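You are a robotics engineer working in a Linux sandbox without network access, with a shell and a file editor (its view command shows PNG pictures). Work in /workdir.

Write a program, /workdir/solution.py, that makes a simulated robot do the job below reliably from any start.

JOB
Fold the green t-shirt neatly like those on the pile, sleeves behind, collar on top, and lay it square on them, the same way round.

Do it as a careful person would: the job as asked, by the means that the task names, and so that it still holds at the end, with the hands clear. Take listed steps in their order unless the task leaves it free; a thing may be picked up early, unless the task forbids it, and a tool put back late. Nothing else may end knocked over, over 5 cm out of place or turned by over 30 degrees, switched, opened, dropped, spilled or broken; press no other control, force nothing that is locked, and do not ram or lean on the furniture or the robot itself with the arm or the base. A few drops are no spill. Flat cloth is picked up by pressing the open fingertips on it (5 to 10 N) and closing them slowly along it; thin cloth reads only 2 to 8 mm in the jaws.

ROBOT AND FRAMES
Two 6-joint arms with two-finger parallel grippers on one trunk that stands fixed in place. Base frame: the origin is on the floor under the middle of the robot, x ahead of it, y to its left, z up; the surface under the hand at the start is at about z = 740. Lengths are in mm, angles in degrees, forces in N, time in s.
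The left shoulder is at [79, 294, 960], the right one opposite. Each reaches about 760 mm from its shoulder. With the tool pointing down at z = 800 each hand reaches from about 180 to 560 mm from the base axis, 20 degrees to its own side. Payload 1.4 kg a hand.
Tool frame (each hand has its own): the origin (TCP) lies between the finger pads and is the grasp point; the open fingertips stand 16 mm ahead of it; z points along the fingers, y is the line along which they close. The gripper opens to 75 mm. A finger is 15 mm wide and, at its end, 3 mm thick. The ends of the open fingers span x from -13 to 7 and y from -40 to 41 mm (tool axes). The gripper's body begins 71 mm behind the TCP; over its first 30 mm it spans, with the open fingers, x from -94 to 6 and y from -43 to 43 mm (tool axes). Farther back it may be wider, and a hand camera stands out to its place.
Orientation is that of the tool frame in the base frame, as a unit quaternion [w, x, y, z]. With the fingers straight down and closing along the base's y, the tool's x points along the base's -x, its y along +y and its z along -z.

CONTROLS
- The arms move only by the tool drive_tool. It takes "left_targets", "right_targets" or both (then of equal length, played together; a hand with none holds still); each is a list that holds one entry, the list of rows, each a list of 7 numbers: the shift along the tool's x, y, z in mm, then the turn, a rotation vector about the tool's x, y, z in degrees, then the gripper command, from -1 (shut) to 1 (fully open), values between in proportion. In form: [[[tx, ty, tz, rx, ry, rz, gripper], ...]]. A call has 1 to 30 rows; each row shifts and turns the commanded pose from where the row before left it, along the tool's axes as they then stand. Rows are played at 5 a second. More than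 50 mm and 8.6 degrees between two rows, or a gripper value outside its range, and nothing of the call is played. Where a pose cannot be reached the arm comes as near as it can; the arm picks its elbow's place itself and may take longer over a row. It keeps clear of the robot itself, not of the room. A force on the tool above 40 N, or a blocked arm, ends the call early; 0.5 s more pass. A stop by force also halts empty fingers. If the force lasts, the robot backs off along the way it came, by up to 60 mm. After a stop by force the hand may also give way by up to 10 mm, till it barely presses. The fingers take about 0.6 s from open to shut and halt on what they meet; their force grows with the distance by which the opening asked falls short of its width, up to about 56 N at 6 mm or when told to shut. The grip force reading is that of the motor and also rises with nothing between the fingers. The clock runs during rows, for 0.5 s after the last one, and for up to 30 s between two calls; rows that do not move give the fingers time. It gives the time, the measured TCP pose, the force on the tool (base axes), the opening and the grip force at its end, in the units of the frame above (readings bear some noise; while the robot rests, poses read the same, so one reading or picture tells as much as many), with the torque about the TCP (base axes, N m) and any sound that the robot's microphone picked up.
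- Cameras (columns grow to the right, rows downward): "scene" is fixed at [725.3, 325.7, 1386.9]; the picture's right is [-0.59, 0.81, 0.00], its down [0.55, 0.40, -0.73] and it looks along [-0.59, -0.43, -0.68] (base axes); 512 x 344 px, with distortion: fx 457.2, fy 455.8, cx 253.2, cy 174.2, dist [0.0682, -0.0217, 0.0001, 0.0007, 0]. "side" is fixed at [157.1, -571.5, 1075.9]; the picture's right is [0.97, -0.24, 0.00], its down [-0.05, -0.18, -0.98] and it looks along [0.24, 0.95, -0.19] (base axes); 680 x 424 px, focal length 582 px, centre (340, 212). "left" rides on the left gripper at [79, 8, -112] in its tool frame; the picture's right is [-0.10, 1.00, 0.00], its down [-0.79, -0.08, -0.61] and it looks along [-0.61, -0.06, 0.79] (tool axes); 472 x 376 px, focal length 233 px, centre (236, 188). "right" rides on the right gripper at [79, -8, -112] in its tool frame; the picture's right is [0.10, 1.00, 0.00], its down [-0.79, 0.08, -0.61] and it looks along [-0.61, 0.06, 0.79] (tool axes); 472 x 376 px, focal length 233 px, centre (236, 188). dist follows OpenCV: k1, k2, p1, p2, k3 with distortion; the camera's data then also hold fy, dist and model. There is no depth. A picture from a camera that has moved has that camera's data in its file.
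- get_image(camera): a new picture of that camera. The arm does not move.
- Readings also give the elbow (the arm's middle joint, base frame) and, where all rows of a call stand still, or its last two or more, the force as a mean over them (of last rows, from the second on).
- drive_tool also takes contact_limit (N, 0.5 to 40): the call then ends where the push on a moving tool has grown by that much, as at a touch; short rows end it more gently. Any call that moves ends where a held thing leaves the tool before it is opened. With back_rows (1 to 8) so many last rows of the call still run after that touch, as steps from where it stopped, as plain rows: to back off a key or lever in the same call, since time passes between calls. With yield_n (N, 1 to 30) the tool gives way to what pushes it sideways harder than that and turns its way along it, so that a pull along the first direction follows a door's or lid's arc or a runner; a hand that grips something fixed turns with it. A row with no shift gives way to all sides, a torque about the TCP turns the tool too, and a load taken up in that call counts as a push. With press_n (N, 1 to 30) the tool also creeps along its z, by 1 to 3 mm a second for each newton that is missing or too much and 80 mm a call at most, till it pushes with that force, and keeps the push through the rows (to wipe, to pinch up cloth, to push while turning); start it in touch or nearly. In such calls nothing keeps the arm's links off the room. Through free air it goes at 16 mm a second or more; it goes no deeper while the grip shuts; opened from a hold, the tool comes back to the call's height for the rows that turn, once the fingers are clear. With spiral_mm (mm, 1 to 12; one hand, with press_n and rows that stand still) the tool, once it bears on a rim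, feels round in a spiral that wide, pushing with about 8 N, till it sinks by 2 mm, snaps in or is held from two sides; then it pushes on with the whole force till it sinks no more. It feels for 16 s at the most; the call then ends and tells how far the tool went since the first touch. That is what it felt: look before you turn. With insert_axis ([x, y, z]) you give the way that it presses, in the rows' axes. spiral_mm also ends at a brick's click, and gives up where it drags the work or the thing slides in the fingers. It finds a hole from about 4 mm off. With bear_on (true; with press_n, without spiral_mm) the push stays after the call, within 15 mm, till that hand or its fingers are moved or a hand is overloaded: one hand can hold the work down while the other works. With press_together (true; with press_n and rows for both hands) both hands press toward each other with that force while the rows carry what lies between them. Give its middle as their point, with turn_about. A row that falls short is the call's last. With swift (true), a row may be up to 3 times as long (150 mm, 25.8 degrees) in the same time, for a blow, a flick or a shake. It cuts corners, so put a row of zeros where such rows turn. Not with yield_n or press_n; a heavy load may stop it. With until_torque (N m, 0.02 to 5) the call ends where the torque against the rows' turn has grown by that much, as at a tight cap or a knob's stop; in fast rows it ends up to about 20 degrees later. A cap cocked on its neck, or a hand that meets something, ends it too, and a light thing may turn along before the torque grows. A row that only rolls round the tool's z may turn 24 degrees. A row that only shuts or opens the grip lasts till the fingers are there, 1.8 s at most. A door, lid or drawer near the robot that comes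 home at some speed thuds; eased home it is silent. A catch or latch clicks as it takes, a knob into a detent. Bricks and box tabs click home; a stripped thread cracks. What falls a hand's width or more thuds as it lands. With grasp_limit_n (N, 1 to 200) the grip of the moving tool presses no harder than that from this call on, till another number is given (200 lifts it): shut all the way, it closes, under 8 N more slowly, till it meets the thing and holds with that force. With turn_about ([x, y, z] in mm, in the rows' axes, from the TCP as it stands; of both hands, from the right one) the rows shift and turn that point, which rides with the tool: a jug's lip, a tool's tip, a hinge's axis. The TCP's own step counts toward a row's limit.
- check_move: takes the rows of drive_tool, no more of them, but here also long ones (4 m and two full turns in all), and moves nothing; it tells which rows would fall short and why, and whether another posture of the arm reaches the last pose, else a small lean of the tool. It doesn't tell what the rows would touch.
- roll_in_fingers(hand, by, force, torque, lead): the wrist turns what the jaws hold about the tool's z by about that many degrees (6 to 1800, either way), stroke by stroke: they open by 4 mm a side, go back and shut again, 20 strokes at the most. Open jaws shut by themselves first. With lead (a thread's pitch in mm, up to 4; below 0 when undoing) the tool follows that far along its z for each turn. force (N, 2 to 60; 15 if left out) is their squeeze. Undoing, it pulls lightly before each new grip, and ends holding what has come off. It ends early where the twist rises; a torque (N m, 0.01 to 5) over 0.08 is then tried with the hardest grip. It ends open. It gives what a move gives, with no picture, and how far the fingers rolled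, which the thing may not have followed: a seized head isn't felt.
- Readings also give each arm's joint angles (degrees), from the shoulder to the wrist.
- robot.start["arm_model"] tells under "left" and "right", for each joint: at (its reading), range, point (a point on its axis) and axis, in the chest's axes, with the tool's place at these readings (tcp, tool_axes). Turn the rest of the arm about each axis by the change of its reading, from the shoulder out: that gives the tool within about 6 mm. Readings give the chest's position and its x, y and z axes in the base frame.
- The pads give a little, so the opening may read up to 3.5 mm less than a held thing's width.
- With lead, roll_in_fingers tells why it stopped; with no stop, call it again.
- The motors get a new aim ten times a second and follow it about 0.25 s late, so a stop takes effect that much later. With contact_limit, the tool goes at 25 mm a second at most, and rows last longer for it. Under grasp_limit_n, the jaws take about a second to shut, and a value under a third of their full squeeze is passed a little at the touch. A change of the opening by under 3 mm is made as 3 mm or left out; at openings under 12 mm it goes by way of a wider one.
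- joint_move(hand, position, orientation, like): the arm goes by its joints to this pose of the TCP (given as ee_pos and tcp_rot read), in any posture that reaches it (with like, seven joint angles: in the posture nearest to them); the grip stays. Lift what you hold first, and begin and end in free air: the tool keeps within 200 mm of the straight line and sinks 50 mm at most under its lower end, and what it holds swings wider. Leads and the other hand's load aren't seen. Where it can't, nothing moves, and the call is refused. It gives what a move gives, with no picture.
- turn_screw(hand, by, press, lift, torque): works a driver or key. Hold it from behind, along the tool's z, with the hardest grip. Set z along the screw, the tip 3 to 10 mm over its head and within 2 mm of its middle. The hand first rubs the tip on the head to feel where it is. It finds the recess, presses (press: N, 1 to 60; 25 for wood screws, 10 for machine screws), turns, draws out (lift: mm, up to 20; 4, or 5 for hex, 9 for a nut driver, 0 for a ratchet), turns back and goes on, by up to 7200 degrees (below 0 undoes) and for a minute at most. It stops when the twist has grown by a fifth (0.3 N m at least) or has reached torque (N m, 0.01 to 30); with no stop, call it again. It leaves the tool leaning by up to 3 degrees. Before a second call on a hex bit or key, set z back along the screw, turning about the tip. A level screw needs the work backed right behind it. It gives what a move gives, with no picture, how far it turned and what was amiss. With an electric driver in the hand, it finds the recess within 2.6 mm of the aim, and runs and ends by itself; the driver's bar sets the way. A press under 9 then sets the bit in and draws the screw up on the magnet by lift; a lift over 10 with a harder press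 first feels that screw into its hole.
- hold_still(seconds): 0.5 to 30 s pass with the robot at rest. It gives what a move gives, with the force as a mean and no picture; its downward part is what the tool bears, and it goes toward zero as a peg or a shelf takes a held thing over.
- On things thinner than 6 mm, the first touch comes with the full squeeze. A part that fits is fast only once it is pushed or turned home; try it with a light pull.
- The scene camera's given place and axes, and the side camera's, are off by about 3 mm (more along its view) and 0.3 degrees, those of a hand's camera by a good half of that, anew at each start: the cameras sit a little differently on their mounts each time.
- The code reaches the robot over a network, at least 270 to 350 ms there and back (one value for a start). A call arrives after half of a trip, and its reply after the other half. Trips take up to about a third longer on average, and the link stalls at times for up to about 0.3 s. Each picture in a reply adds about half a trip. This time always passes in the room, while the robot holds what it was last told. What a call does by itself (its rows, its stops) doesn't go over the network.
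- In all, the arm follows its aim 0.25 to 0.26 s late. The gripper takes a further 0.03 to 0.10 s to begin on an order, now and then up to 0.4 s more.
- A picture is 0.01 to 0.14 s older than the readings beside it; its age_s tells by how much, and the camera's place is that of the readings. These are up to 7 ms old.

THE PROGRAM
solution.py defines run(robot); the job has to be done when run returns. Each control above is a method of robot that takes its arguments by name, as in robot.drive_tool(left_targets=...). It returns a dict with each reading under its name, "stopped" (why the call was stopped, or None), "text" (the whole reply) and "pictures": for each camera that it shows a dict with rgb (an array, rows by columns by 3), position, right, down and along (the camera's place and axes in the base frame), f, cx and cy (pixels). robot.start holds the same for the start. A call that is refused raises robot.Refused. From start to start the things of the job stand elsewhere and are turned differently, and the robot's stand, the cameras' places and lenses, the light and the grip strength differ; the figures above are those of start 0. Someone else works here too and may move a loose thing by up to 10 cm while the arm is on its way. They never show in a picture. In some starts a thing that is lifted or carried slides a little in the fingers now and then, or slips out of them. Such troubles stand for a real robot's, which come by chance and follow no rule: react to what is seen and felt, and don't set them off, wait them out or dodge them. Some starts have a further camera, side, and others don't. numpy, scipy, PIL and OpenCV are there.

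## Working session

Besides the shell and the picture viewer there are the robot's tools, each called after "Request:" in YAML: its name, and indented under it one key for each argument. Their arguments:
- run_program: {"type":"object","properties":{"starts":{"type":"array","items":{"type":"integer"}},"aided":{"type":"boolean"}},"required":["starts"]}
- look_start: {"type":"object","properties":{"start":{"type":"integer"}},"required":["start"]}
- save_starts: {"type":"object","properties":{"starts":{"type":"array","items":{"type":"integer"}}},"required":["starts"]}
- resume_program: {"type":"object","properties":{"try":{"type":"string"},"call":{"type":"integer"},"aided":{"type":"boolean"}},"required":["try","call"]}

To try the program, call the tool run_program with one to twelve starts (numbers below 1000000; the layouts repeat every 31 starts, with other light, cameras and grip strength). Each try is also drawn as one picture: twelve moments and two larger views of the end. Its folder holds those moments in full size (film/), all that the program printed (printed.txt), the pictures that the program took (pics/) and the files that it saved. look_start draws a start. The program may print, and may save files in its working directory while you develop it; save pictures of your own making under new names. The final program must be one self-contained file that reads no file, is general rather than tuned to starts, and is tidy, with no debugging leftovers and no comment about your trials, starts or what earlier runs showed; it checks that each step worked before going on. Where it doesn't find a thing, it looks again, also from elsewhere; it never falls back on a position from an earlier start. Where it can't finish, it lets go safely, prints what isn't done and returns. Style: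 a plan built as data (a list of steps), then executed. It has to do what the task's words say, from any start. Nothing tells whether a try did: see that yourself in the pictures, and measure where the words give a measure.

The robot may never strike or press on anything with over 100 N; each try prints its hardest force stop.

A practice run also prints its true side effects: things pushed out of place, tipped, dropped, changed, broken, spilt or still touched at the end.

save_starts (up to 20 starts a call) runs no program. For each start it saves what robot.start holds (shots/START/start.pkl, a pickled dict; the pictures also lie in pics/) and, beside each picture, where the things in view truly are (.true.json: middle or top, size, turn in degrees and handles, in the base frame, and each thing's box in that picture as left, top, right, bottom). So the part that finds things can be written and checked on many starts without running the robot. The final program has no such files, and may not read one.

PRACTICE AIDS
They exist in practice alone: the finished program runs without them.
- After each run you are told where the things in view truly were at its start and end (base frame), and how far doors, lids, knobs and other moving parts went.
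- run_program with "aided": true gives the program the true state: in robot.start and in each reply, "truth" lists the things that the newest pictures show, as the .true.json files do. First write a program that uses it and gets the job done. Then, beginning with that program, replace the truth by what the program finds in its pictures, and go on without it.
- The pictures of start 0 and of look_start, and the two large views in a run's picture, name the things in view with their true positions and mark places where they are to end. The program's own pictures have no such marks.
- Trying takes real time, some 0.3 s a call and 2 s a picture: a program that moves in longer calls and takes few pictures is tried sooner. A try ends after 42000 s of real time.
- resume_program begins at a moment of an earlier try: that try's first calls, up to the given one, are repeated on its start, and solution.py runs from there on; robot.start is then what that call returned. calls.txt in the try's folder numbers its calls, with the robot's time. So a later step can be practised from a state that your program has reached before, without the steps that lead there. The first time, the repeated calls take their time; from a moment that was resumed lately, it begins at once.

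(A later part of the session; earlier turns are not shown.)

```bash
cd /workdir && cat src/f_hands.py src/g_routes.py src/dev.py
```

```text
# ---------------------------------------------------------------- handling cloth

PARKED = [-25, 5, 75, 84, 90, 60]
FULL_REACH = 668.           # from a shoulder, for a hand that may lean as it likes
NEAREST_X = 240.            # a hand keeps this far ahead of the trunk
HELD_GAP = 1.2              # the jaws read more than this on cloth
FINGERTIPS = np.array([(x, y, 0.) for x in (-13, 7) for y in (-30, 30)])


def tips_at(xy, z, R, grip=None):
    """The waypoint that puts the fingertips at a place."""
    return np.array([*xy, z]) - TIP * R[:, 2], R, grip


def pinch_axes(hand, xy, yaw, period=180., other=None):
    """Axes that close along the table, as near to yaw and as upright as reach and the other arm allow."""
    out = heading(xy - shoulder(hand)[:2])
    first = out - 110 + (yaw - out + 110) % 5
    y, lean = (a.ravel() for a in np.meshgrid(first + np.arange(0, 220, 5.), np.arange(-30, 51, 5.)))
    R = np.array([tool(*c) for c in zip(y, lean)])
    ease = np.min([slack(hand, np.array([*xy, TABLE_Z + dz]) - TIP * R[:, :, 2], R) for dz in (-3, 45)], 0)
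    cost = np.abs(wrap(y - yaw, period)) + .7 * np.abs(lean) + .15 * np.abs(y - out) + 8 * np.clip(4 - ease, 0, None)
    if other is not None:
        cost += crowding(clearance(hand, np.array([*xy, TABLE_Z]) - TIP * R[:, :, 2], R, other))
    if ease.max() < 0:
        raise Trouble("the cloth is out of the %s hand's reach" % hand)
    return R[np.where(ease < 0, np.inf, cost).argmin()]


def touching(R):
    """The height of the fingertips as they meet cloth on the table."""
    return TABLE_Z + 3 - min(FINGERTIPS @ R[2])


def pressing(hand, xy):
    """How much deeper a hand aims to press on it; the farther an arm is stretched, the softer it is."""
    return np.clip((reach(hand, xy) / 100) ** 2, 8, 15)


def room_for(hand, xy, R):
    """The space that an arm takes as it comes down on a place and presses on it."""
    back = unit(shoulder(hand)[:2] - xy) - compass(yaw_of(R))
    return np.vstack([skeleton(hand, *tips_at(xy + short * back, TABLE_Z + dz, R)[:2])
                      for short, dz in ((10, -20), (0, 55), (0, 110))])


class Hands(Arms):
    """Pinching, carrying and laying down."""

    def holds(self, hand):
        return self.grip[hand] < -.9 and HELD_GAP < self.gap(hand) < 20

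    def tips(self, hand):
        p, R = self.at(hand)
        return p + TIP * R[:, 2]

    def must(self, done):
        if not done and self.reply["stopped"]:
            raise Trouble("a move was stopped: %s" % self.reply["stopped"])

    def park(self, *hands):
        self.must(self.posture({h: PARKED for h in hands}))

    def hover(self, grasps, opening, z=TABLE_Z + 105):
        """grasps: for each hand the place and the axes that it is to come down with."""
        goals = {}
        for h, (xy, R) in grasps.items():
            p, out = tips_at(xy, z, R)[0], heading(xy - shoulder(h)[:2])
            if slack(h, p, R) < 3:
                R = steer(h, R, [np.r_[xy, z]], [out + wrap(yaw_of(R) - out)])[0]
            goals[h] = ik(h, *self.command(h, *tips_at(xy, z, R)[:2]))[0]
        self.must(self.posture(goals, opening))

    def pinch(self, grasps, least=HELD_GAP, onward=(0., 0.)):
        """Presses the open fingertips on the cloth and closes them along it.
        If the jaws then read less than least, they try again, a step onward."""
        opening = {h: self.grip[h] for h in grasps}
        touch = {h: touching(R) for h, (_, R) in grasps.items()}
        self.slant.update({h: -np.degrees(np.arcsin(R[2, 0])) for h, (_, R) in grasps.items()})
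        self.must(self.move({h: [tips_at(xy, touch[h] + dz, R) for dz in (40, 9)] for h, (xy, R) in grasps.items()}))
        grasps = {h: (xy + .8 * np.clip(xy - self.tips(h)[:2], -10, 10), R) for h, (xy, R) in grasps.items()}
        for attempt in range(3):
            ways = {}
            for h, (xy, R) in grasps.items():
                z = touch[h] - pressing(h, xy) * (1 + attempt / 4)
                ways[h] = [tips_at(xy, step, R) for step in np.linspace(touch[h] + 9, z, 4)[1:]]
                for k, share in enumerate(np.minimum(np.arange(1, 9) / 7, 1)):
                    grip = opening[h] - share * (1 + opening[h])
                    ways[h].append(tips_at(xy, z, R @ turn(UP, .25 * (-1) ** k), grip))
            self.move(ways)
            enough = least if attempt < 2 else HELD_GAP
            grasps = {h: g for h, g in grasps.items() if not (self.holds(h) and self.gap(h) > enough)}
            if not grasps:
                return
            self.must(self.move({h: [tips_at(xy, touch[h] + dz, R, opening[h]) for dz in (-3, 0, 3, 9)]
                                 for h, (xy, R) in grasps.items()}))
            grasps = {h: (xy + onward, R) for h, (xy, R) in grasps.items()}
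        raise Again("the fingers did not get hold of the cloth")

    def wipe(self, grasps, goals):
        """Presses the open fingertips on the cloth and slides it along the table."""
        down, along, up = {}, {}, {}
        for h, (xy, R) in grasps.items():
            last = pinch_axes(h, np.array(goals[h]), yaw_of(R), 360)
            down[h] = [tips_at(xy, touching(R) + dz, R) for dz in (40, 9, 3, -3, -pressing(h, xy))]
            along[h] = [tips_at(goals[h], touching(last) - pressing(h, goals[h]), last)]
            up[h] = [tips_at(goals[h], touching(last) + dz, last) for dz in (10, 70)]
        self.must(self.move(down) and self.move(along, 22.) and self.move(up))

    def haul(self, tracks, avoid=None):
        """Carries cloth along the tracks and checks that it is still held."""
        done = self.carry(tracks, avoid=avoid)
        if not all(self.holds(h) for h in tracks):
            raise Trouble("the cloth slipped out of the fingers")
        self.must(done)

    def join(self, hand, grasp, opening, **options):
        """The other hand holds the cloth already; it leans out of the way, and this one pinches too."""
        held = OTHER[hand]
        self.haul({held: [(*self.tips(held)[:2], TABLE_Z + dz, yaw_of(self.aim(held)[1])) for dz in (10, 13, 16)]},
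                  room_for(hand, *grasp))
        self.hover({hand: grasp}, opening)
        self.pinch({hand: grasp}, **options)

    def haul_pair(self, way, span, twist):
        """way: for the middle between the hands x, y, z and, unless zero, the heading;
        twist: each hand's yaw against the heading."""
        way = [(*w, 0)[:4] for w in way]
        self.haul({h: [(*Frame((x, y), deg).at(0, SIGN[h] * span / 2), z, deg + twist[h]) for x, y, z, deg in way]
                   for h in HANDS})

    def span(self):
        return float(np.linalg.norm(self.tips("left") - self.tips("right")))

    def stretch(self, middle, span, longest, twist):
        """Draws the hands apart until the cloth between them is taut; returns its length."""
        for span in np.arange(span, longest, 22.):
            if span - self.span() < 0:
                continue
            self.haul_pair([middle], span, twist)
            if span - self.span() > 24:
                return self.span()
        raise Trouble("the hands do not hold the two ends of one edge")

    def release(self, *hands, opening=-.2):
        self.must(self.move({h: [(self.aim(h)[0] + UP * dz, self.aim(h)[1], opening) for dz in (1.5, 3, 6, 70)]
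                             for h in hands}))


# ---------------------------------------------------------------- planning where things go

PINCH_REACH = 635.          # as far from its shoulder as a hand pinches well
CREASE = -89.               # the cross fold runs this far from the lettering
SIDE = 148.                 # the side folds run this far from the shirt's middle
SHOULDER = 188.             # there, this far above the lettering, the hem lies under the shoulder
TRAIL = 350.                # a dragged heap swings round a point this far behind the fingers
GYRATION = 135.             # the radius at which a sliding pile bears on the table
PUSH_Z = {"left": TABLE_Z - 4, "right": TABLE_Z + 3}        # aimed this low, the fingertips push the pile's lowest shirt
# Ways to set the fingers against the pile's left edge, clear of the shirt on top: the hand; its yaw, lean and
# the lean's direction against the pile's heading; its opening. Shut fingers may lean sideways and so reach farther.
PUSHERS = [("right", 90, 22, -90, 1.), ("left", -90, 46, -90, 1.), ("right", 90, 27, -56, -.8), ("right", 90, 35, -40, -.8),
           ("left", -66, 47, -68, -.8)]


def plan_drag(heap, pile, near_edge):
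    """By what to drag the heap's tip so that its shoulder comes within the right hand's reach, and where that ends."""
    points = np.vstack([heap.tip, heap.shoulder, heap.hem, heap.rim[::12]]) - heap.tip

    def dragged(shift):
        axis = heap.axis
        for _ in range(8):
            axis -= np.degrees(compass(axis + 90) @ shift / 8 / TRAIL)
        return heap.tip + shift + points @ spin(axis - heap.axis).T

    def cost(shift):
        tip, shoulder_at, hem, *rim = dragged(shift)
        return (np.linalg.norm(shift) / 8 + excess(reach("right", shoulder_at) - PINCH_REACH + 35)
                + 2 * excess(max(NEAREST_X + 5, near_edge + 15) - hem[0])
                + 3 * excess(max(NEAREST_X + 15, near_edge + 30) - tip[0])
                + 5 * excess(25 - outside_box(np.array(rim), pile, pile.length, pile.width).min()))

    best = min((far * compass(heap.axis + off) for far in range(0, 281, 10) for off in range(130, 196, 5)), key=cost)
    return best, dragged(best)[1]


def plan_aside(held, heap, grasp):
    """Where the right hand takes the heap's shoulder, so that the left hand has room for its grasp."""
    def room(place):
        R = steer("right", held[1], [place], [yaw_of(held[1])])[0]
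        return min(clearance("right", place - TIP * R[:, 2], R, skeleton("left", *tips_at(grasp[0], TABLE_Z + dz, grasp[1])[:2]))
                   for dz in (0, 105, 160))

    places = [np.r_[held[0][:2] + far * compass(heap.axis - 160), 935] for far in range(95, 350, 25)]
    return next((place for place in places if room(place) > ARMS_APART + 15), places[-1])


def pushed(pose, ahead, length):
    """Where a pile (x, y, heading) gets to if it is pushed square to its left edge, so far ahead of its middle."""
    bend = -np.degrees(ahead * length / GYRATION ** 2)
    way = length * np.sinc(bend / 360) * compass(pose[2] + bend / 2 - 90)
    return pose[0] + way[0], pose[1] + way[1], pose[2] + bend


def astray(pose, home):
    return np.hypot(np.hypot(pose[0] - home.origin[0], pose[1] - home.origin[1]), 1.2 * (pose[2] - home.heading))


def rate_pushes(pile, home):
    """For each place on the pile's left edge: what is left to wish for after a push there and, if need be, a second one
    elsewhere; the place; and the first push's length. The best come first."""
    first, second, length = np.meshgrid(*2 * [np.arange(-120, 121, 10.)], np.arange(4, 250, 4.), indexing="ij")
    cost = astray(pushed(pushed((*pile.origin, pile.heading), first, length), second, length), home)
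    cost += 5 * (first != second) + (first ** 2 + second ** 2) * length / 3e5
    best = [(i, *np.unravel_index(c.argmin(), c.shape)) for i, c in enumerate(cost)]
    return sorted((cost[k], first[k], length[k] * (1 + (first[k] == second[k]))) for k in best)


def plan_push(pile, home):
    """The next push that brings the pile nearer home, if there is one: the hand, its opening,
    and along the way the pile's poses with the place and axes of the fingertips."""
    start = (*pile.origin, pile.heading)
    for cost, ahead, length in rate_pushes(pile, home):
        if cost > astray(start, home) - 8:
            break
        stage = np.linspace(0, min(length, 150, max(70, .6 * astray(start, home))), 9)
        options = []
        for hand, yaw, lean, toward, opening in PUSHERS:
            way = []
            for x, y, deg in (pushed(start, ahead, far) for far in stage):
                spot, R = Frame((x, y), deg), tool(deg + yaw, lean, deg + toward)
                z = PUSH_Z[hand] - min(FINGERTIPS * [1, opening > 0, 0] @ R[2])
                ease = min(slack(hand, *tips_at(spot.at(ahead, home.width / 2 + out), TABLE_Z + up, R)[:2])
                           for out, up in ((0, 8), (50, 8), (50, 58))[:1 if way else 3])
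                if ease < 2:
                    break
                way.append((spot, np.r_[spot.at(ahead, home.width / 2), z], R))
            options.append((max(len(way) - 1, 0) * (1 if opening > 0 else .55), hand, opening, way))
        _, hand, opening, way = max(options, key=lambda option: option[0])
        if way and np.linalg.norm(way[-1][0].origin - pile.origin) > min(35, .8 * length):
            return hand, opening, way
    return None


def halved_at(spot, near_edge):
    """Where the middle of the cross fold is to lie, beside a pile at this spot."""
    sleeve = Frame(spot.at(0, 195), min(spot.heading - 6, -21))
    x = max(near_edge + 35, NEAREST_X + 10)
    return Frame(sleeve.at((x - sleeve.at(0, SEAM - SIDE)[0]) / compass(sleeve.heading)[0], SEAM), sleeve.heading)


def awkwardness(spot, pile, near_edge):
    """How badly a spot suits the pile: both hands have to reach over it, and over the shirt beside it."""
    corner = spot.at(-165, -120)
    return (2 * excess(reach("left", corner) - PINCH_REACH) + 3 * excess(NEAREST_X + 15 - corner[0])
            + 2 * excess(reach("right", halved_at(spot, near_edge).at(SHOULDER - CREASE, -SIDE)) - PINCH_REACH + 15)
            + abs(spot.heading + 10) + excess(near_edge - 10 - spot.box(pile.length, pile.width)[:, 0].min()))


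def plan_staging(home, near_edge):
    """A spot that suits the pile, from which it can be pushed back home."""
    spots = [Frame((x, y), deg) for x in range(400, 521, 10) for y in range(-250, -99, 10) for deg in range(-18, 0, 4)]
    costs = np.array([awkwardness(spot, home, near_edge) for spot in spots])
    best = min(np.argsort(costs)[:200], key=lambda k: costs[k] + rate_pushes(spots[k], home)[0][0])
    return spots[best]


# ---- development tracer
import os, re, time, glob, pickle, signal, traceback
class Watchdog(BaseException): pass
def _bark(*a): raise Watchdog()
DRY = os.getcwd().startswith('/tmp/dry'); _T0 = time.time(); WALL = 14000; LAST = 99; FIRST = None; SNAP = True
START = int((re.findall(r'start(\d+)', os.getcwd()) or [-1])[-1])
np.set_printoptions(precision=1, suppress=True, linewidth=200)
_log = open('log.txt', 'a'); _calls = [0]; _n = [0]; STEP = ['']; NOTE = []; TRUTH = {}
def log(*a): print(*a, file=_log, flush=True)
def note(*a): log('#', *a); NOTE.append(' '.join(map(str, a)))
def rnd(x): return np.round(np.asarray(x, float)).astype(int).tolist()
class Counting:
    def __init__(s, r): s._r = r; s.start = r.start; s.Refused = r.Refused
    def __getattr__(s, k):
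        f = getattr(s._r, k)
        def g(**kw):
            if time.time() - _T0 > WALL: raise Watchdog()
            _calls[0] += 1; r = f(**kw); s.clock = r.get('clock', getattr(s, 'clock', 0))
            if k == 'get_image':
                for t in r.get('truth') or []:
                    key = t['name'] + ('' if 'own_corners' in t else str(round(t['centre'][2] / 20)))
                    if TRUTH.get(key) != {a: b for a, b in t.items() if a != 'box'}: TRUTH[key] = {a: b for a, b in t.items() if a != 'box'}; open('truth.txt', 'a').write(repr((_calls[0], STEP[0], key, TRUTH[key])) + '\n')
            return r
        return g
_play = Arms.play
def _traced(self, paths, **kw):
    n = max(map(len, paths.values())); g = lambda h, i: (paths[h][min(i, len(paths[h]) - 1)] if h in paths else self.sent[h])[:2]
    c = min(float(clearance('left', *g('left', i), skeleton('right', *g('right', i)))) for i in range(n)); sl = min(float(slack(h, *w[:2])) for h in paths for w in paths[h])
    low = min(w[0][2] for p in paths.values() for w in p); x = min(w[0][0] for p in paths.values() for w in p)
    self0 = {h: self.sent[h][0][2] for h in paths}
    t = time.time(); want = {h: p[-1] for h, p in paths.items()}; ok = _play(self, paths, **kw)
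    odd = [l for l in self.reply['text'].split('\n') if l and not l.startswith(('left_', 'right_', 'chest', 'clock')) and 'joints allow' not in l and not l.startswith('stops so far')]
    log('c%d %.0fs r%.0f n%d' % (_calls[0], self.reply['clock'], time.time() - t, n), [o[:130] for o in odd] or '', 'NEAR %d' % c if c < 152 else '', 'SLACK %.0f' % sl if sl < -.5 else '', 'LOWX %d' % x if x < 228 and low < 900 else '', 'DIP %d' % low if kw.get('swift') and low < min(min(self0[h], want[h][0][2]) for h in paths) - 5 and low < 900 else '',
        *['| %s %s l%d e%s F%s g%.1f' % (h[0], rnd(self.at(h)[0]), np.degrees(np.arccos(-self.at(h)[1][2, 2])), rnd(self.read(h)[0] - want[h][0]), rnd(self.force(h)), self.gap(h)) for h in paths] if low < 1000 or not kw.get('swift') else [])
    if odd and not DRY: NOTE.append('c%d %s' % (_calls[0], odd[0][:70]))
    return ok
Arms.play = _traced
_haul = Hands.haul
def _snapped(self, tracks, *a):
    try: _haul(self, tracks, *a)
    finally:
        if SNAP and not DRY and len(tracks) == 2 and (self.at('left')[0][2] > 1060 or STEP[0] == 'fold_sides' and self.at('left')[0][1] < -150):
            for cam in ('scene', 'side')[:1 + (STEP[0] == 'fold_sides')]:
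                try: cv2.imwrite('snap%03d_%s_%s.png' % (_calls[0], STEP[0], cam), np.asarray(self.robot.get_image(camera=cam)['pictures'][cam]['rgb'])[..., 2::-1])
                except self.robot.Refused: pass
Hands.haul = _snapped
def paint(views, z=TABLE_Z + 3):
    T = TopView; rows, cols = np.indices(T.SHAPE, dtype=np.float32); grid = np.stack([T.X0 - T.CELL * rows, T.Y0 - T.CELL * cols, np.full_like(rows, z)], -1)
    colour = np.zeros(T.SHAPE + (3,), np.float32); total = np.zeros(T.SHAPE, np.float32)
    for v in views:
        uv = v.project(grid); w, g, y = v.classes(); inner = cv2.distanceTransform(np.pad(np.uint8(v.unblocked()), 1), cv2.DIST_L2, 3)[1:-1, 1:-1]
        L = cv2.remap(np.dstack([w | g | y, np.minimum(inner / 10, 1)]).astype(np.float32), uv, None, cv2.INTER_LINEAR)
        ray = grid - np.float32(v.pose[0]); far = np.linalg.norm(ray, axis=-1); weight = L[..., 1] * (np.abs(ray[..., 2]) / far) ** 6 * (2.2 * v.f[0] / far) ** 2
        level = np.median(v.rgb[w], axis=0) if w.sum() > 500 else np.median(v.rgb, axis=(0, 1))
        rgb = cv2.remap(v.rgb, uv, None, cv2.INTER_CUBIC) * np.float32([190, 150, 105] / (level + 1))
        sharp = np.float32(weight ** 6 * (.02 + ndi.maximum_filter(L[..., 0], 9)) ** 3); colour += rgb * sharp[..., None]; total += sharp
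    return np.ascontiguousarray(np.uint8(np.clip(colour / (total[..., None] + 1e-30), 0, 255))[..., ::-1])
_pictures = Job.pictures; _pending = []
def flush(job):
    for name, V in _pending:
        z = job.pile_z if name.endswith(('fold_sides', 'return_pile')) else TABLE_Z + 3
        cv2.imwrite(name + '.png', paint(V, z)); top = TopView(V, job.rig.table, z)
        np.savez_compressed(name, cloth=top.cloth, print=top.print, seen=top.seen, calls=[v.call for v in V])
    _pending.clear()
def _kept(self, postures, hands=HANDS):
    V = _pictures(self, postures, hands)
    if len(V) < 18 and not DRY:
        _pending.append(('top%02d_%s' % (_n[0], STEP[0]), V)); _n[0] += 1
    return V
Job.pictures = _kept
_look = Arms.look
def _numbered(self, cam): v = _look(self, cam); v.call = _calls[0]; return v
Arms.look = _numbered
def inspect(job, tag):
    h, p = job.hands, job.pile
    for name, hand, azs in (('L', 'left', (-75, -60, -45)), ('R', 'right', (75, 60, 45, 30))):
        C = [(p.origin - d * compass(az), z, tool(az + flip, lean, az)) for az in azs for d, z in ((300, 880), (260, 900)) for flip, lean in ((180, 75), (0, 48))]
        c = next((c for c in C if c[0][0] > 245 and min(slack(hand, *tips_at(c[0], c[1] + dz, c[2])[:2]) for dz in (0, 70)) > 3), None)
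        if c is None: continue
        h.park(*HANDS); h.hover({hand: (c[0], c[2])}, 1., c[1] + 70); h.move({hand: [tips_at(*c)]}); v = h.look(hand); h.move({hand: [tips_at(c[0], c[1] + 70, c[2])]})
        if not DRY: cv2.imwrite('insp_%s_%s.png' % (tag, name), v.rgb[..., ::-1])
    h.park(*HANDS)
def brief(o): return '%s %.0f L%.0f W%.0f neck%.0f fill%.2f' % (rnd(o.origin), o.heading, o.length, o.width, o.neck, o.fill)
def watch(cls, name, tell):
    f = getattr(cls, name)
    def g(self, *a, **k):
        r = f(self, *a, **k); tell(self, r, *a); return r
    g.__name__ = name; setattr(cls, name, g)
    for steps in (PLAN, CLOSING): steps[:] = [tuple(g if x is f else x for x in s) for s in steps]
watch(Job, 'see_pile', lambda j, r: log('pile', brief(r)))
watch(Shirt, '__init__', lambda b, r, blob, lines: log('shirt', rnd(b.origin), '%.1f' % b.heading, 'n%d' % len(lines), 'sides', [b.room(CREASE + 20, 0, d) for d in (-90, 90)], 'back', [b.room(0, l, 180) for l in (-SIDE, 0, SIDE)], 'front', [b.room(0, l, 0) for l in (-SIDE, -76, 0, 76, SIDE)]))
watch(Heap, '__init__', lambda h, r, blob: log('heap', rnd([h.tip, h.shoulder, h.hem]), round(h.axis), 'reach', round(reach('right', h.shoulder)), 'area', round(blob.area)))
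watch(Hands, 'stretch', lambda h, r, *a: note('span', round(r)))
watch(Hands, 'pinch', lambda h, r, g, *a: log('pinched', [(k, rnd(v[0]), round(yaw_of(v[1])), rnd(h.tips(k)[:2] - v[0]), h.gap(k)) for k, v in g.items()]))
watch(Rig, 'fit', lambda g, r, *a: log('fit %.2f' % r, g.x))
_plan_push = plan_push
def plan_push(pile, home):
    r = _plan_push(pile, home)
    if r: log('push', r[0], r[1], 'e', round(r[2][0][0].local(r[2][0][1][:2])[0]), 'to', rnd(r[2][-1][0].origin), round(r[2][-1][0].heading), 'home', rnd(home.origin), round(home.heading))
    return r
_attempt = attempt
def attempt(job, action):
    def traced(j):
        try: return action(j)
        except Trouble as e: note(action.__name__, type(e).__name__, e); raise
    if not action.__name__.startswith('see_'): STEP[0] = action.__name__; log('==', STEP[0])
    try: return _attempt(job, traced)
    finally: flush(job)
def pack(o): return (type(o).__name__, {k: pack(v) for k, v in o.__dict__.items()}) if isinstance(o, (Frame, Blob)) else o
def unpack(o):
    if isinstance(o, tuple) and o[0] in ('Frame', 'Oblong', 'Shirt', 'Blob'):
        r = object.__new__(globals()[o[0]]); r.__dict__.update({k: unpack(v) for k, v in o[1].items()}); return r
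    return o
def save(job, k):
    h = job.hands
    pickle.dump(dict(k=k, call=_calls[0], clock=h.robot.clock, n=_n[0], rig=job.rig.__dict__, sent=h.sent, grip=h.grip, reply={k: v for k, v in h.reply.items() if k != 'pictures'},
                     job={k: pack(v) for k, v in job.__dict__.items() if k not in ('rig', 'hands', 'views')}), open('step%d.pkl' % k, 'wb'))
    pickle.dump(job.rig.__dict__, open('rig.pkl', 'wb')); log('CHECKPOINT', k, 'call', _calls[0], 'wall', int(time.time() - _T0))
def restore(robot):
    for f in sorted(glob.glob('/workdir/runs/*_start%d/step*.pkl' % START))[::-1]:
        s = pickle.load(open(f, 'rb'))
        if -.25 < robot.start['clock'] - s['clock'] < 2.5: break
    else: raise SystemExit('no checkpoint')
    job = Job.__new__(Job); job.rig = Rig.__new__(Rig); job.rig.__dict__.update(s['rig']); robot.start = s['reply']; job.hands = Hands(robot, job.rig)
    job.hands.sent, job.hands.grip, job.views = s['sent'], s['grip'], None; job.__dict__.update({k: unpack(v) for k, v in s['job'].items()})
    _calls[0], _n[0] = s['call'], s['n']; robot.clock = s['clock']; log('resumed', f); return job, s['k']
def run(robot):
    try: signal.signal(signal.SIGPROF, _bark); signal.setitimer(signal.ITIMER_PROF, 500, 5)
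    except Exception as e: log('no watchdog', e)
    try:
        robot = Counting(robot); job, first = restore(robot) if robot.start['clock'] > 1 else (Job(robot), 0)
        for k, step in list(enumerate(PLAN))[first:LAST]:
            ok = execute(job, [step])
            if step[1].__name__ == 'fold_sides' and job.half is None: inspect(job, 'a')
            if not ok: break
            save(job, k + 1)
            if step[1].__name__ == 'fold_sides': note('stack', brief(job.pile))
            if step[1].__name__ == 'fold_across': note('staging', rnd(job.staging.origin), job.staging.heading)
        if LAST > len(PLAN):
            execute(job, CLOSING)
        if job.home: note('home', rnd(job.pile.origin - job.home.origin), round(job.pile.heading - job.home.heading))
    except BaseException:
        log(traceback.format_exc()); print(traceback.format_exc()[-400:])
    finally:
        try: signal.setitimer(signal.ITIMER_PROF, 0)
        except Exception: pass
    log('wall', int(time.time() - _T0)); print('; '.join(NOTE)[-420:])
```

```bash
cd /workdir && cat exp/e30.py | head -60; cat tools/sub.py; cat tools/dry.py; cat tools/tr.py tools/tr2.py
```

```text
def offs():
    lo, hi = TRUTH.get('folded green t-shirt37'), TRUTH.get('folded green t-shirt38')
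    return '%s%+.0f' % (rnd((np.array(lo['centre'][:2]) - hi['centre'][:2]) @ spin(hi['yaw'] + 90)), lo['yaw'] - hi['yaw']), rnd(hi['centre'][:2]), round(hi['yaw'] + 90)
def packet():
    hi, sh = TRUTH.get('folded green t-shirt38'), TRUTH['green t-shirt']
    F = Frame(hi['centre'][:2], hi['yaw'] + 90) if hi else PF[0]
    c = F.local(np.array(sh['corners'])[:, :2]); c = c[np.argsort(np.arctan2(c[:, 1], c[:, 0]))]
    return 'top%.0f mid%.0f %s neck%s' % (sh['top_z'], sh['centre'][2], str(rnd(c)).replace(' ', ''), rnd(F.local(np.array(sh['neck'][:2]))))
PF = []
def slide2(job, pile, goal, depth, step):
    hands = job.hands
    way = np.linspace([*pile.origin, pile.heading], [*goal.origin, goal.heading], 7)
    for lean in range(0, 50, 5):
        axes = [tool(deg, lean) for deg in way[:, 2]]
        if min(slack("right", *tips_at(w[:2], 779 + dz, R)[:2]) for w, R in zip(way, axes) for dz in (-depth, 40)) > 3: break
    hands.hover({"right": (pile.origin, axes[0])}, 1., 860)
    hands.move({"right": [tips_at(pile.origin, z, axes[0]) for z in [800, *np.linspace(786, 779 - depth, 5)]]}, 25.)
    f0 = hands.force('right')
    ok = hands.move({"right": [tips_at(w[:2], 779 - depth, R) for w, R in zip(way, axes)]}, step)
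    f1, e = hands.force('right'), hands.tips('right')[:2] - goal.origin
    here, R = hands.tips("right")[:2], hands.at("right")[1]
    hands.move({"right": [tips_at(here, 779 + dz, R) for dz in (-depth / 2, -10, 8, 90)]})
    hands.hover({'right': (here - [70, 0], tool(0, 0))}, 1., 1000); hands.look('right')
    note('d%d v%d F%d/%d e%s' % (depth, step, f0[2], f1[2], rnd(e)), offs()[0], '' if ok else 'STOP'); log(offs())
def slides(robot):
    job = Job(robot); attempt(job, Job.calibrate); job.see_pile(); job.hands.park(*HANDS); home = job.pile; note(*offs())
    hi = lambda: Frame(np.array(TRUTH['folded green t-shirt38']['centre'][:2]) + d0, TRUTH['folded green t-shirt38']['yaw'] + 90)
    d0 = home.origin - TRUTH['folded green t-shirt38']['centre'][:2]
    far, near = Frame((500, -480), -18), Frame((510, -270), -7)
    for depth, step in ((46, 22), (36, 22), (26, 11), (26, 22), (18, 22)):
        for goal in (near, far): slide2(job, hi(), goal, depth, step)
def at_end(robot):
    job = Job.__new__(Job); job.rig = Rig.__new__(Rig); s = pickle.load(open(sorted(glob.glob('/workdir/runs/*_start%d/step8.pkl' % START))[-1], 'rb'))
    job.rig.__dict__.update(s['rig']); job.hands = Hands(robot, job.rig); job.hands.sent = {h: fk(h, np.array(PARKED, float)) for h in HANDS}
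    job.__dict__.update({k: unpack(v) for k, v in s['job'].items()}); job.views = None; job.pile = job.pile.placed(job.home); return job
def side_view(job, tag):
    h, p = job.hands, job.pile; aim = p.at(-60, -100)
    C = [(aim - d * compass(az), z, tool(az + 180, lean, az)) for az in (10, 0, -15, -30, -45, -60) for d, z, lean in ((230, 860, 75), (200, 880, 70))]
    c = next((c for c in C if c[0][0] > 215 and min(slack('right', *tips_at(c[0], c[1] + dz, c[2])[:2]) for dz in (0, 70)) > 3), None)
    if c is not None:
        h.hover({'right': (c[0], c[2])}, 1., c[1] + 70); h.move({'right': [tips_at(*c)]}); v = h.look('right'); h.move({'right': [tips_at(c[0], c[1] + 70, c[2])]})
        cv2.imwrite('insp_%s.png' % tag, v.rgb[..., ::-1]); h.park('right')
    h.hover({'right': (p.at(-70, 0), tool(p.heading))}, 1., 1030); v = h.look('right'); cv2.imwrite('above_%s.png' % tag, v.rgb[..., ::-1]); note(tag, packet())
def smooth(job, aheads, z0, z1, left0=-70, left1=-170):
    h, p = job.hands, job.pile
    for ahead in aheads:
        a, b = p.at(ahead, left0), p.at(ahead, left1); R = tool(p.heading - 90)
        h.hover({'right': (a, R)}, 1., 880)
        h.move({'right': [tips_at(a, z, R) for z in (779 + z0 + 20, 779 + z0)]}, 25.)
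        h.move({'right': [tips_at(b, 779 + z1, R), tips_at(b, 870, R)]}, 20.)
def wipes(robot):
    job = at_end(robot); job.see_pile(); PF.append(job.pile); job.hands.park(*HANDS); side_view(job, 'a')
    for tag, args in VARIANT[START]: smooth(job, *args); side_view(job, tag)
def run(robot):
    try:
        signal.signal(signal.SIGPROF, _bark); signal.setitimer(signal.ITIMER_PROF, 300, 5)
        robot = Counting(robot); (slides if robot.start['clock'] < 1 else wipes)(robot)
    except BaseException: log(traceback.format_exc()); print(traceback.format_exc()[-400:])
    finally: signal.setitimer(signal.ITIMER_PROF, 0)
    print('; '.join(NOTE)[-700:])
def sub(f,*pairs):
    s=open(f).read()
    for a,b in pairs:
        assert a in s,(f,a);s=s.replace(a,b)
    open(f,'w').write(s)
"""dry.py layout... : runs the dev build of solution.py against a fake robot and a fake world"""
import sys,os,pickle,time,numpy as np,cv2,io,contextlib
from scipy.spatial.transform import Rotation as Rot
src=open('/workdir/solution.py').read();LAY=pickle.load(open('/workdir/layouts.pkl','rb'));S=pickle.load(open('/workdir/shapes.pkl','rb'))
HALF=np.array([(0,0),(130,0),(200,-50),(300,-40),(300,0),(350,150),(368,166),(338,200),(338,280),(368,314),(350,330),(300,460),(0,470)],float)
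BODY=lambda w:np.array([(-410,-232),(20,-235),(10,-290),(110,-320),(220,-240),(262,-74),(235,0),(200,w),(-400,w)],float)
LAY[19]['pile'][:]=[373,-344,1]
for n in map(int,sys.argv[1:]) if sys.argv[1:] else sorted(LAY):
    d=f'/tmp/dry/x_start{n}';os.makedirs(d,exist_ok=True);os.chdir(d);open('log.txt','w')
    G={'__name__':'sol'};exec(compile(src,'solution.py','exec'),G);L=LAY[n%31];spin=G['spin'];step=G['STEP']
    st=pickle.load(open(f'/workdir/shots/{n%31}/start.pkl','rb'));W=dict(shirt=L['heap'].copy(),pile=L['pile'].copy(),awake=0)
    class Fake:
        class Refused(Exception): pass
        start=dict(st);clock=0
        pose={h:(np.array(st[h+'_ee_pos'],float),G['quat'](st[h+'_tcp_rot'])) for h in G['HANDS']};gap={'left':75,'right':75}
        def reply(s,text=''):
            r=dict(s.start,clock=s.clock,stopped=None,text=text)
            for h,(p,R) in s.pose.items():
                q=Rot.from_matrix(R).as_quat();r[h+'_ee_pos']=list(p);r[h+'_tcp_rot']=[q[3],*q[:3]];r[h+'_finger_gap']=s.gap[h]
            return r
        def drive_tool(s,**k):
            m=3 if k.get('swift') else 1;was=dict(s.pose)
            for h in G['HANDS']:
                if h+'_targets' not in k: continue
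                rows=k[h+'_targets'][0];assert 1<=len(rows)<=30
                for r in rows:
                    assert np.linalg.norm(r[:3])<=50*m and np.linalg.norm(r[3:6])<=8.6*m and -1<=r[6]<=1,r
                    p,R=s.pose[h];s.pose[h]=(p+R@r[:3],R@Rot.from_rotvec(r[3:6],degrees=True).as_matrix());s.gap[h]=max(6,37.5*(1+r[6]))
            s.clock+=.2*len(rows)+.8
            if min(s.gap.values())<10: W['awake']+=.2*len(rows)+.8
            (p0,R0),(p1,R1)=was['right'],s.pose['right'];t0,t1=p0+16*R0[:,2],p1+16*R1[:,2]
            if step[0] in('fetch_pile','make_room') and max(t0[2],t1[2])<765: W['pile']+=[*(t1-t0)[:2],(G['yaw_of'](R1)-G['yaw_of'](R0))*.72];W['pile'][:2]-=(22*G['unit']((t1-t0)[:2])-[14,0])*(np.linalg.norm((t1-t0)[:2])>30)
            if step[0]=='return_pile' and max(t0[2],t1[2])<748: pass
            for h in [h for h in G['HANDS'] if step[0]=='return_pile' and h+'_targets' in k]:
                p,R=was[h]
                for r in k[h+'_targets'][0]:
                    p,R=p+R@r[:3],R@Rot.from_rotvec(r[3:6],degrees=True).as_matrix();t=p+16*R[:,2]
                    if t[2]>757: continue
                    for s_ in list((1,-1) if r[6]>0 else (0,0))*30:
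                        P=G['Frame'](W['pile'][:2],W['pile'][2]);a,l=P.local(t[:2]+s_*37*R[:2,1]);pen=min(150-l,2)
                        if pen>0: d=pen/(1+a*a/16000);W['pile']=np.r_[P.at(0,-d),P.heading-np.degrees(d*a/16000)]
            return s.reply()
        def hold_still(s,seconds): s.clock+=seconds;return s.reply()
        def get_image(s,camera): return dict(stopped=None,text='',clock=s.clock,pictures={camera:st['pictures'][camera]})
    def top(self,views,table,z=743):
        c=W['pile'];self.cloth=G['footprint'](c[:2]+S['pile']@spin(c[2]).T)
        if W['shirt'] is not None: self.cloth|=G['footprint'](W['shirt'])
        self.seen=np.ones_like(self.cloth);self.print=G['footprint'](G['Frame'](c[:2] if 'text' not in W else W['text'].at(52),0).box(50,100))
    G['TopView'].__init__=top
    G['Rig'].fit=lambda self,V:(self.x.__setitem__(slice(0,4),L['table']),.9)[1]
    G['read_lettering']=lambda v,sign,z:W['text'] if hasattr(v,'call') and W.get('hov')==v.call-1 or step[0] in('spread',) else None
    hov=G['Hands'].hover
    def hovered(s,*a,**k): hov(s,*a,**k);W['hov']=G['_calls'][0]
    G['Hands'].hover=hovered
    H=G['Hands'];span,tips,release,haul=H.span,H.tips,H.release,H.haul
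    H.span=lambda s:min(span(s),{'spread':556,'fold_across':412}.get(step[0],285))
    H.tips=lambda s,h:np.maximum(tips(s,h),[-1e9,-1e9,779 if step[0] in('fetch_pile','make_room') else 0])
    def hauled(s,tracks,*aa):
        a={h:s.tips(h)[:2] for h in tracks};haul(s,tracks,*aa)
        if step[0]=='draw_heap_near':
            sh=s.tips('right')[:2]-a['right'];ax=ax0=G['heading'](W['shirt'].mean(0)-a['right'])
            for _ in range(8): ax-=np.degrees(G['compass'](ax+90)@sh/8/350)
            W['shirt']=a['right']+sh+(W['shirt']-a['right'])@spin(ax-ax0).T
    def released(s,*hands,**k):
        m=(s.at('left')[0]+s.at('right')[0])[:2]/2;r=s.at('right')[0][:2];hd=G['heading'](m-r)-90;release(s,*hands,**k);W['awake']+=5
        F=G['Frame']
        if step[0]=='spread': W['text']=F(m+[-166,-93],-93.5);W['shirt']=W['text'].origin+BODY(200)@spin(-93.5).T
        if step[0]=='straighten': W['text']=F((r[0]+208,W['text'].origin[1]),-90);W['shirt']=W['text'].origin+BODY(238)@spin(-90).T
        if step[0]=='fold_across': W['shirt']=r+(HALF-[18,20])@spin(hd).T;W['text']=F(F(r,hd).at(77,220),hd)
        if step[0]=='fold_sides': W['shirt']=None;W['text']=F(F(W['pile'][:2],W['pile'][2]).at(-85),W['pile'][2])
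    H.haul,H.release=hauled,released
    t=time.time();f=Fake();o=io.StringIO()
    with contextlib.redirect_stdout(o): G['run'](f)
    flags=[];cur=''
    import re
    for l in open('log.txt'):
        if l.startswith('=='): cur=l[3:-1]
        flags+=['%s:%s %s'%(cur,l.split()[0],m) for m in re.findall(r'(?:NEAR|SLACK|LOWX|DIP) -?\d+',l)]
    flags=[x for x in flags if 'DIP 877' not in x and 'SLACK -1' != x[-8:]]
    print(n,'sim',round(f.clock),'awake',round(W['awake']),'cpu',round(time.time()-t),flags,re.sub(r'(span|A|stack) [^;]*;','',o.getvalue()).strip()[-330:],flush=True)
import sys,ast,numpy as np,glob
np.set_printoptions(linewidth=220,suppress=True)
def load(d): return [ast.literal_eval(l) for l in open(d+'/truth.txt')]
def rot(a): c,s=np.cos(np.radians(a)),np.sin(np.radians(a)); return np.array([[c,-s],[s,c]])
def rel(cur,tag):
    lo,hi,sh=cur['folded green t-shirt37'],cur['folded green t-shirt38'],cur['green t-shirt']
    h=hi['yaw']+90; L=lambda p:np.round((np.array(p)[...,:2]-hi['centre'][:2])@rot(h)).astype(int)
    c=L(sh['corners']); c=c[np.argsort(np.arctan2(c[:,1],c[:,0]))]   # back-right, front-right, front-left, back-left
    e=np.linalg.norm(c-np.roll(c,-1,0),axis=1)
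    print(f"{tag:5s} hi {hi['centre'][:2]} {h:.0f} lo{L(lo['centre']).tolist()}{lo['yaw']-hi['yaw']:+.0f} | box{c.tolist()} {e[0]:.0f}x{e[1]:.0f} rot{np.degrees(np.arctan2(*(c[1]-c[0])[::-1])):.0f} top{sh['top_z']:.0f} neck{L(sh['neck']).tolist()} hem{L(sh['own_corners'][:2]).tolist()} slv{L(sh['own_corners'][2:]).tolist()}")
if __name__=='__main__':
  for d in sys.argv[1:]:
    T=load(d); cur={}; print('==',d, 'home',[(t[3]['centre'][:2],t[3]['yaw']+90) for t in T if t[2].endswith('38')][0])
    for i,t in enumerate(T):
        cur[t[2]]=t[3]
        if t[1] in('fold_sides','return_pile','let_go') and (i+1==len(T) or T[i+1][0]>t[0]+12 or T[i+1][1]!=t[1]) and cur['green t-shirt']['centre'][2]>775 and cur['green t-shirt']['top_z']<860: rel(cur,'c%d'%t[0])
import sys,re; sys.path.insert(0,'/workdir/tools')
from tr import *
for d in sys.argv[1:]:
    T=[t for t in load(d) if t[2]=='green t-shirt']; print('==',d); call=0; step=''
    for l in open(d+'/log.txt'):
        m=re.match(r'c(\d+) ',l)
        if m: call=int(m[1])
        if l.startswith('=='): step=l[3:-1]
        if l.startswith('shirt') and step in('spread','straighten','fold_across'):
            m=re.match(r'shirt \[(-?\d+), (-?\d+)\] (\S+)',l); o=np.array([int(m[1]),int(m[2])]); h=float(m[3])
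            t=[t for t in T if t[0]<=call+4][-1]
            if t[0]==getattr(load,'l',None): continue
            load.l=t[0]; sh=t[3]; L=lambda p:np.round((np.array(p)[...,:2]-o)@rot(h)).astype(int).tolist()
            print(f"{step:12s}c{t[0]} h{h} neck{L(sh['neck'])} hem{L(sh['own_corners'][:2])} slv{L(sh['own_corners'][2:])} top{sh['top_z']:.0f} open{sh['lies_open']}", re.search(r'sides \[.*?\]',l)[0])
```

```bash
cd /workdir && ls runs | tail -40 | tr '\n' ' '; echo; sed -n '/== fetch_pile/,$p' runs/037_start561/log.txt | cut -c1-210
```

```text
035_start526 036_start541 036_start543 036_start546 036_start547 036_start550 036_start551 036_start553 036_start554 037_start561 037_start566 037_start570 037_start573 037_start577 037_start578 037_start582 037_start584 038_start582 039_start561 040_start578 041_start550 041_start553 041_start570 041_start581 041_start582 041_start585 042_start570 042_start582 042_start601 042_start632 043_start570 043_start582 043_start585 043_start663 043_start694 043_start725 044_start570 044_start585 044_start616 044_start632 
== fetch_pile
pile [422, -438] 13 L350 W276 neck6 fill0.97
c161 220s r2 n6     
c162 222s r1 n6      | r [418, -439, 901] l0 e[-4, -2, 4] F[-11, 2, -2] g75.1
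c164 224s r1 n5      | r [424, -441, 801] l1 e[2, -3, 8] F[0, -1, 3] g75.1
c165 225s r1 n2      | r [426, -441, 795] l1 e[4, -3, 14] F[-1, -1, 6] g74.8
c166 227s r2 n2      | r [427, -441, 793] l1 e[5, -3, 25] F[4, -3, 9] g74.8
c167 231s r6 n19      | r [435, -200, 794] l3 e[6, -22, 27] F[-2, -6, 12] g74.5
c168 233s r2 n4      | r [433, -200, 855] l3 e[-2, 0, -8] F[-1, -1, -3] g75.1
c169 235s r2 n8      | r [282, -458, 1031] l9 e[2, 0, 0] F[3, -5, 3] g75.1
c171 238s r1 n4     
c173 240s r1 n5     
c176 243s r1 n3     
c179 245s r1 n3     
c182 248s r1 n3     
pile [440, -201] -9 L347 W278 neck0 fill0.97
CHECKPOINT 7 call 184 wall 1269
== fold_sides
pile [440, -201] -9 L347 W278 neck0 fill0.97
c185 253s r2 n5     
c186 255s r1 n6     
shirt [391, 273] -21.7 n1 sides [234.0, 239.0] back [105.0, 104.0, 96.0] front [227.0, 265.0, 260.0, 258.0, 234.0]
c188 257s r1 n1     
c189 258s r1 n4      | l [261, 168, 865] l8 e[5, 0, 5] F[0, 0, 3] g74.8
c191 260s r5 n3      | l [261, 168, 774] l9 e[5, 0, 4] F[0, 1, 3] g74.8
c192 264s r61 n11      | l [254, 166, 760] l9 e[2, -2, 7] F[2, 0, 7] g4.1
c193 265s r31 n4      | l [252, 168, 767] l10 e[-1, 0, -3] F[1, -1, -2] g75.1
c194 268s r59 n11      | l [254, 166, 760] l9 e[2, -2, 9] F[0, -1, 7] g6.8
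pinched [('left', [254, 169], -22, [-3, -2], 6.8)]
c195 271s r50 n8      | l [258, 179, 765] l49 e[3, 1, 0] F[-2, -1, 1] g6.2
c196 273s r45 n8      | r [478, 76, 858] l39 e[-5, 0, 1] F[-5, -4, 1] g75.1
c197 275s r27 n3      | r [485, 78, 776] l39 e[2, 0, 7] F[-1, -3, 2] g75.1
c198 278s r64 n11      | r [493, 82, 767] l42 e[11, 4, 23] F[-3, -2, 4] g7.0
pinched [('right', [493, 74], -22, [10, 4], 7.0)]
c199 280s r47 n6      | l [296, 207, 943] l36 e[-1, -2, -5] F[-4, -1, -4] g6.2 | r [513, 84, 926] l46 e[-2, 1, -20] F[-3, -3, -3] g6.8
c200 281s r22 n1      | l [292, 210, 946] l36 e[4, -3, -2] F[6, -1, 0] g6.2 | r [519, 85, 938] l46 e[-6, 7, -8] F[-7, -6, -4] g6.8
c201 283s r29 n1      | l [287, 214, 945] l35 e[9, -4, -2] F[6, -2, 0] g4.3 | r [521, 85, 944] l46 e[-13, 13, -1] F[-8, -4, -2] g6.8
# span 277
c202 288s r98 n18      | l [275, -183, 1268] l78 e[9, 4, -7] F[0, 2, -3] g4.1 | r [496, -306, 1280] l71 e[-7, 14, 2] F[-9, 5, -10] g6.8
c205 292s r74 n12      | l [317, 56, 1080] l57 e[5, -1, -5] F[5, -1, 2] g4.1 | r [556, -36, 1092] l49 e[-4, -2, 4] F[-3, -3, -2] g6.8
c208 297s r104 n15      | l [258, -291, 819] l41 e[5, 2, 10] F[-2, 3, 1] g4.1 | r [514, -333, 818] l40 e[2, 5, 8] F[0, 1, 3] g6.8
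c211 300s r46 n5      | l [254, -289, 864] l39 e[1, 4, -16] F[0, 2, -2] g30.0 | r [509, -335, 872] l39 e[-2, 3, -8] F[4, 0, -3] g29.7
c212 303s r14 n9      | r [280, -456, 1026] l9 e[0, 2, -5] F[1, 2, -2] g75.1
c214 305s r1 n4     
c216 308s r1 n7      | l [431, 91, 1103] l27 e[3, -2, -3] F[1, -1, 2] g75.1 | r [357, -518, 1086] l24 e[-2, -1, -3] F[3, -7, 5] g75.1
c219 310s r1 n3     
c222 313s r1 n3     
c225 315s r1 n3     
pile [439, -200] -9 L368 W300 neck9 fill0.96
shirt [360, -178] -9.3 n1 sides [159.0, 138.0] back [98.0, 103.0, 0.0] front [227.0, 264.0, 254.0, 265.0, 0.0]
c228 320s r2 n5     
c229 322s r2 n10      | l [360, 105, 960] l47 e[2, 4, -1] F[6, 0, 2] g75.1
c230 324s r1 n2      | l [361, 104, 896] l48 e[3, 3, 6] F[2, 1, 3] g75.1
c232 326s r1 n2      | l [358, 105, 954] l47 e[0, 4, -7] F[0, 1, -3] g75.1
c233 328s r2 n10      | l [356, 387, 1086] l13 e[-1, -3, -1] F[-5, -3, -6] g75.1 | r [347, -390, 1084] l10 e[3, 4, 0] F[3, -1, 2] g75.1
c234 331s r2 n8      | r [245, -392, 982] l47 e[-1, 1, 1] F[3, -5, 3] g75.1
c235 332s r1 n2      | r [246, -393, 915] l47 e[0, -1, 4] F[0, -2, 2] g75.1
c237 334s r1 n2      | r [244, -390, 976] l47 e[-2, 2, -5] F[1, 1, -3] g75.1
c238 336s r1 n8      | l [356, 388, 1086] l13 e[-1, -2, 0] F[-4, -2, -4] g75.1 | r [343, -394, 1085] l11 e[-2, 0, 0] F[-3, 0, -4] g75.1
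CHECKPOINT 8 call 238 wall 2140
# stack [439, -200] -9 L368 W300 neck9 fill0.96
== return_pile
pile [439, -200] -9 L368 W300 neck9 fill0.96
push left 1.0 e 0 to [421, -319] -9 home [422, -438] 13
c239 338s r1 n1     
c240 341s r2 n11      | l [467, 1, 896] l45 e[-2, 4, 4] F[0, 0, 0] g75.1
c241 343s r1 n6      | l [473, -2, 760] l46 e[4, 1, 8] F[1, 0, 1] g75.1
c242 346s r38 n10      | l [451, -162, 757] l45 e[7, 10, 5] F[-9, 10, 2] g75.1
c243 347s r31 n2      | l [455, -123, 758] l45 e[-2, -1, -8] F[11, -8, -3] g75.1
c244 349s r6 n4      | l [455, -120, 879] l47 e[-2, 2, -13] F[-1, 0, -2] g75.1
c245 351s r1 n4     
c247 353s r1 n4     
c249 356s r2 n11      | l [428, 90, 1104] l28 e[0, -3, -2] F[6, -1, 6] g75.1 | r [357, -518, 1087] l24 e[-1, -1, -2] F[4, -6, 4] g75.1
c252 359s r1 n3     
c255 361s r1 n3     
c258 364s r1 n3     
pile [431, -314] -6 L368 W300 neck12 fill0.97
push right -0.8 e 30 to [421, -377] -12 home [422, -438] 13
c261 367s r1 n2     
c262 370s r2 n11      | r [474, -124, 900] l26 e[-1, -1, 4] F[0, -1, 0] g7.8
c263 372s r1 n5      | r [477, -120, 770] l26 e[2, 4, 8] F[1, 1, 2] g7.8
c264 373s r1 n6 ['stopped in row 3 (right hand): the force on the tool passed its limit at 40 N (the readings are from after the stop); the commande']     | r [473, -141, 762] l26 e[-6, 104, 0] F[-3, -2, 1] g7.
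c265 374s r1 n1      | r [483, -100, 774] l26 e[2, 2, 4] F[-9, -8, 2] g7.8
c266 376s r1 n4      | r [479, -102, 883] l28 e[-1, -1, -13] F[5, 3, -2] g7.8
c267 379s r2 n14      | r [283, -457, 1030] l9 e[4, 1, -1] F[1, -1, 1] g75.1
c269 381s r1 n4     
c271 384s r1 n5     
c274 386s r1 n3     
c277 389s r1 n3     
c280 391s r1 n3     
pile [431, -314] -6 L369 W300 neck12 fill0.97
push right -0.8 e 30 to [421, -377] -12 home [422, -438] 13
c283 394s r1 n2     
c284 397s r2 n11      | r [473, -122, 900] l26 e[-3, 1, 5] F[-9, -9, -1] g6.5
c285 399s r1 n5      | r [477, -116, 769] l26 e[1, 7, 7] F[0, -1, 2] g6.5
c286 401s r13 n6      | r [479, -230, 762] l26 e[3, 11, 0] F[7, 4, -1] g6.5
c287 402s r6 n2      | r [488, -189, 773] l26 e[1, 2, 4] F[-8, -6, 3] g6.5
c288 404s r1 n4      | r [486, -191, 887] l26 e[-2, 1, -9] F[1, 0, -4] g6.5
c289 407s r2 n14      | r [283, -457, 1032] l9 e[4, 1, 0] F[4, -2, 2] g75.1
c291 410s r1 n4     
c293 412s r1 n5     
c296 414s r1 n3     
c299 417s r1 n3     
c302 419s r1 n3     
pile [420, -378] -16 L369 W301 neck11 fill0.97
push right 1.0 e -120 to [416, -441] 8 home [422, -438] 13
c305 422s r1 n2     
c306 425s r2 n10      | r [357, -156, 901] l21 e[0, 3, 5] F[2, 2, 3] g75.1
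c307 427s r1 n5      | r [358, -153, 768] l21 e[1, 6, 5] F[-3, -2, 3] g75.1
c308 430s r20 n10 ['stopped in row 10 (right hand): the force on the tool passed its limit at 40 N (the readings are from after the stop); the command']     | r [304, -261, 763] l18 e[27, 58, -1] F[-2, -1, 0] g
c309 431s r1 n1      | r [301, -222, 774] l18 e[3, -1, 3] F[-2, -4, 2] g75.1
c310 432s r1 n4      | r [299, -222, 892] l16 e[-1, -1, -5] F[0, 2, -3] g75.1
c311 436s r2 n14      | r [279, -456, 1026] l9 e[-1, 2, -5] F[4, -3, 0] g75.1
c313 438s r1 n4     
c315 440s r1 n5     
c318 443s r1 n3     
c321 445s r1 n3     
c324 448s r1 n3     
pile [415, -415] 4 L369 W303 neck9 fill0.97
push left 1.0 e -120 to [419, -439] 13 home [422, -438] 13
c327 451s r1 n5     
c328 454s r2 n12      | l [281, -227, 909] l47 e[-1, -2, 17] F[-1, 2, 2] g75.1
c329 457s r1 n6      | l [281, -231, 766] l47 e[-1, -6, 14] F[-3, 4, 3] g75.1
c330 459s r16 n6      | l [275, -324, 774] l47 e[6, -3, 22] F[-5, 18, 5] g74.8
c331 460s r14 n2      | l [263, -285, 777] l45 e[-3, 0, -6] F[4, -10, -2] g75.1
c332 462s r4 n4      | l [264, -285, 884] l40 e[-2, 1, -9] F[-2, 2, -3] g75.1
c333 464s r1 n4     
c335 466s r1 n4     
c337 469s r2 n10      | l [431, 92, 1106] l27 e[3, -1, 0] F[8, -1, 5] g75.1 | r [356, -519, 1085] l24 e[-3, -2, -4] F[3, -5, 4] g75.1
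c340 472s r1 n3     
c343 474s r1 n3     
c346 477s r1 n3     
pile [424, -441] 16 L368 W302 neck7 fill0.97
pile [424, -441] 16 L368 W302 neck7 fill0.97
== let_go
c349 484s r3 n5     
# home [2, -3] 3
wall 2381
```

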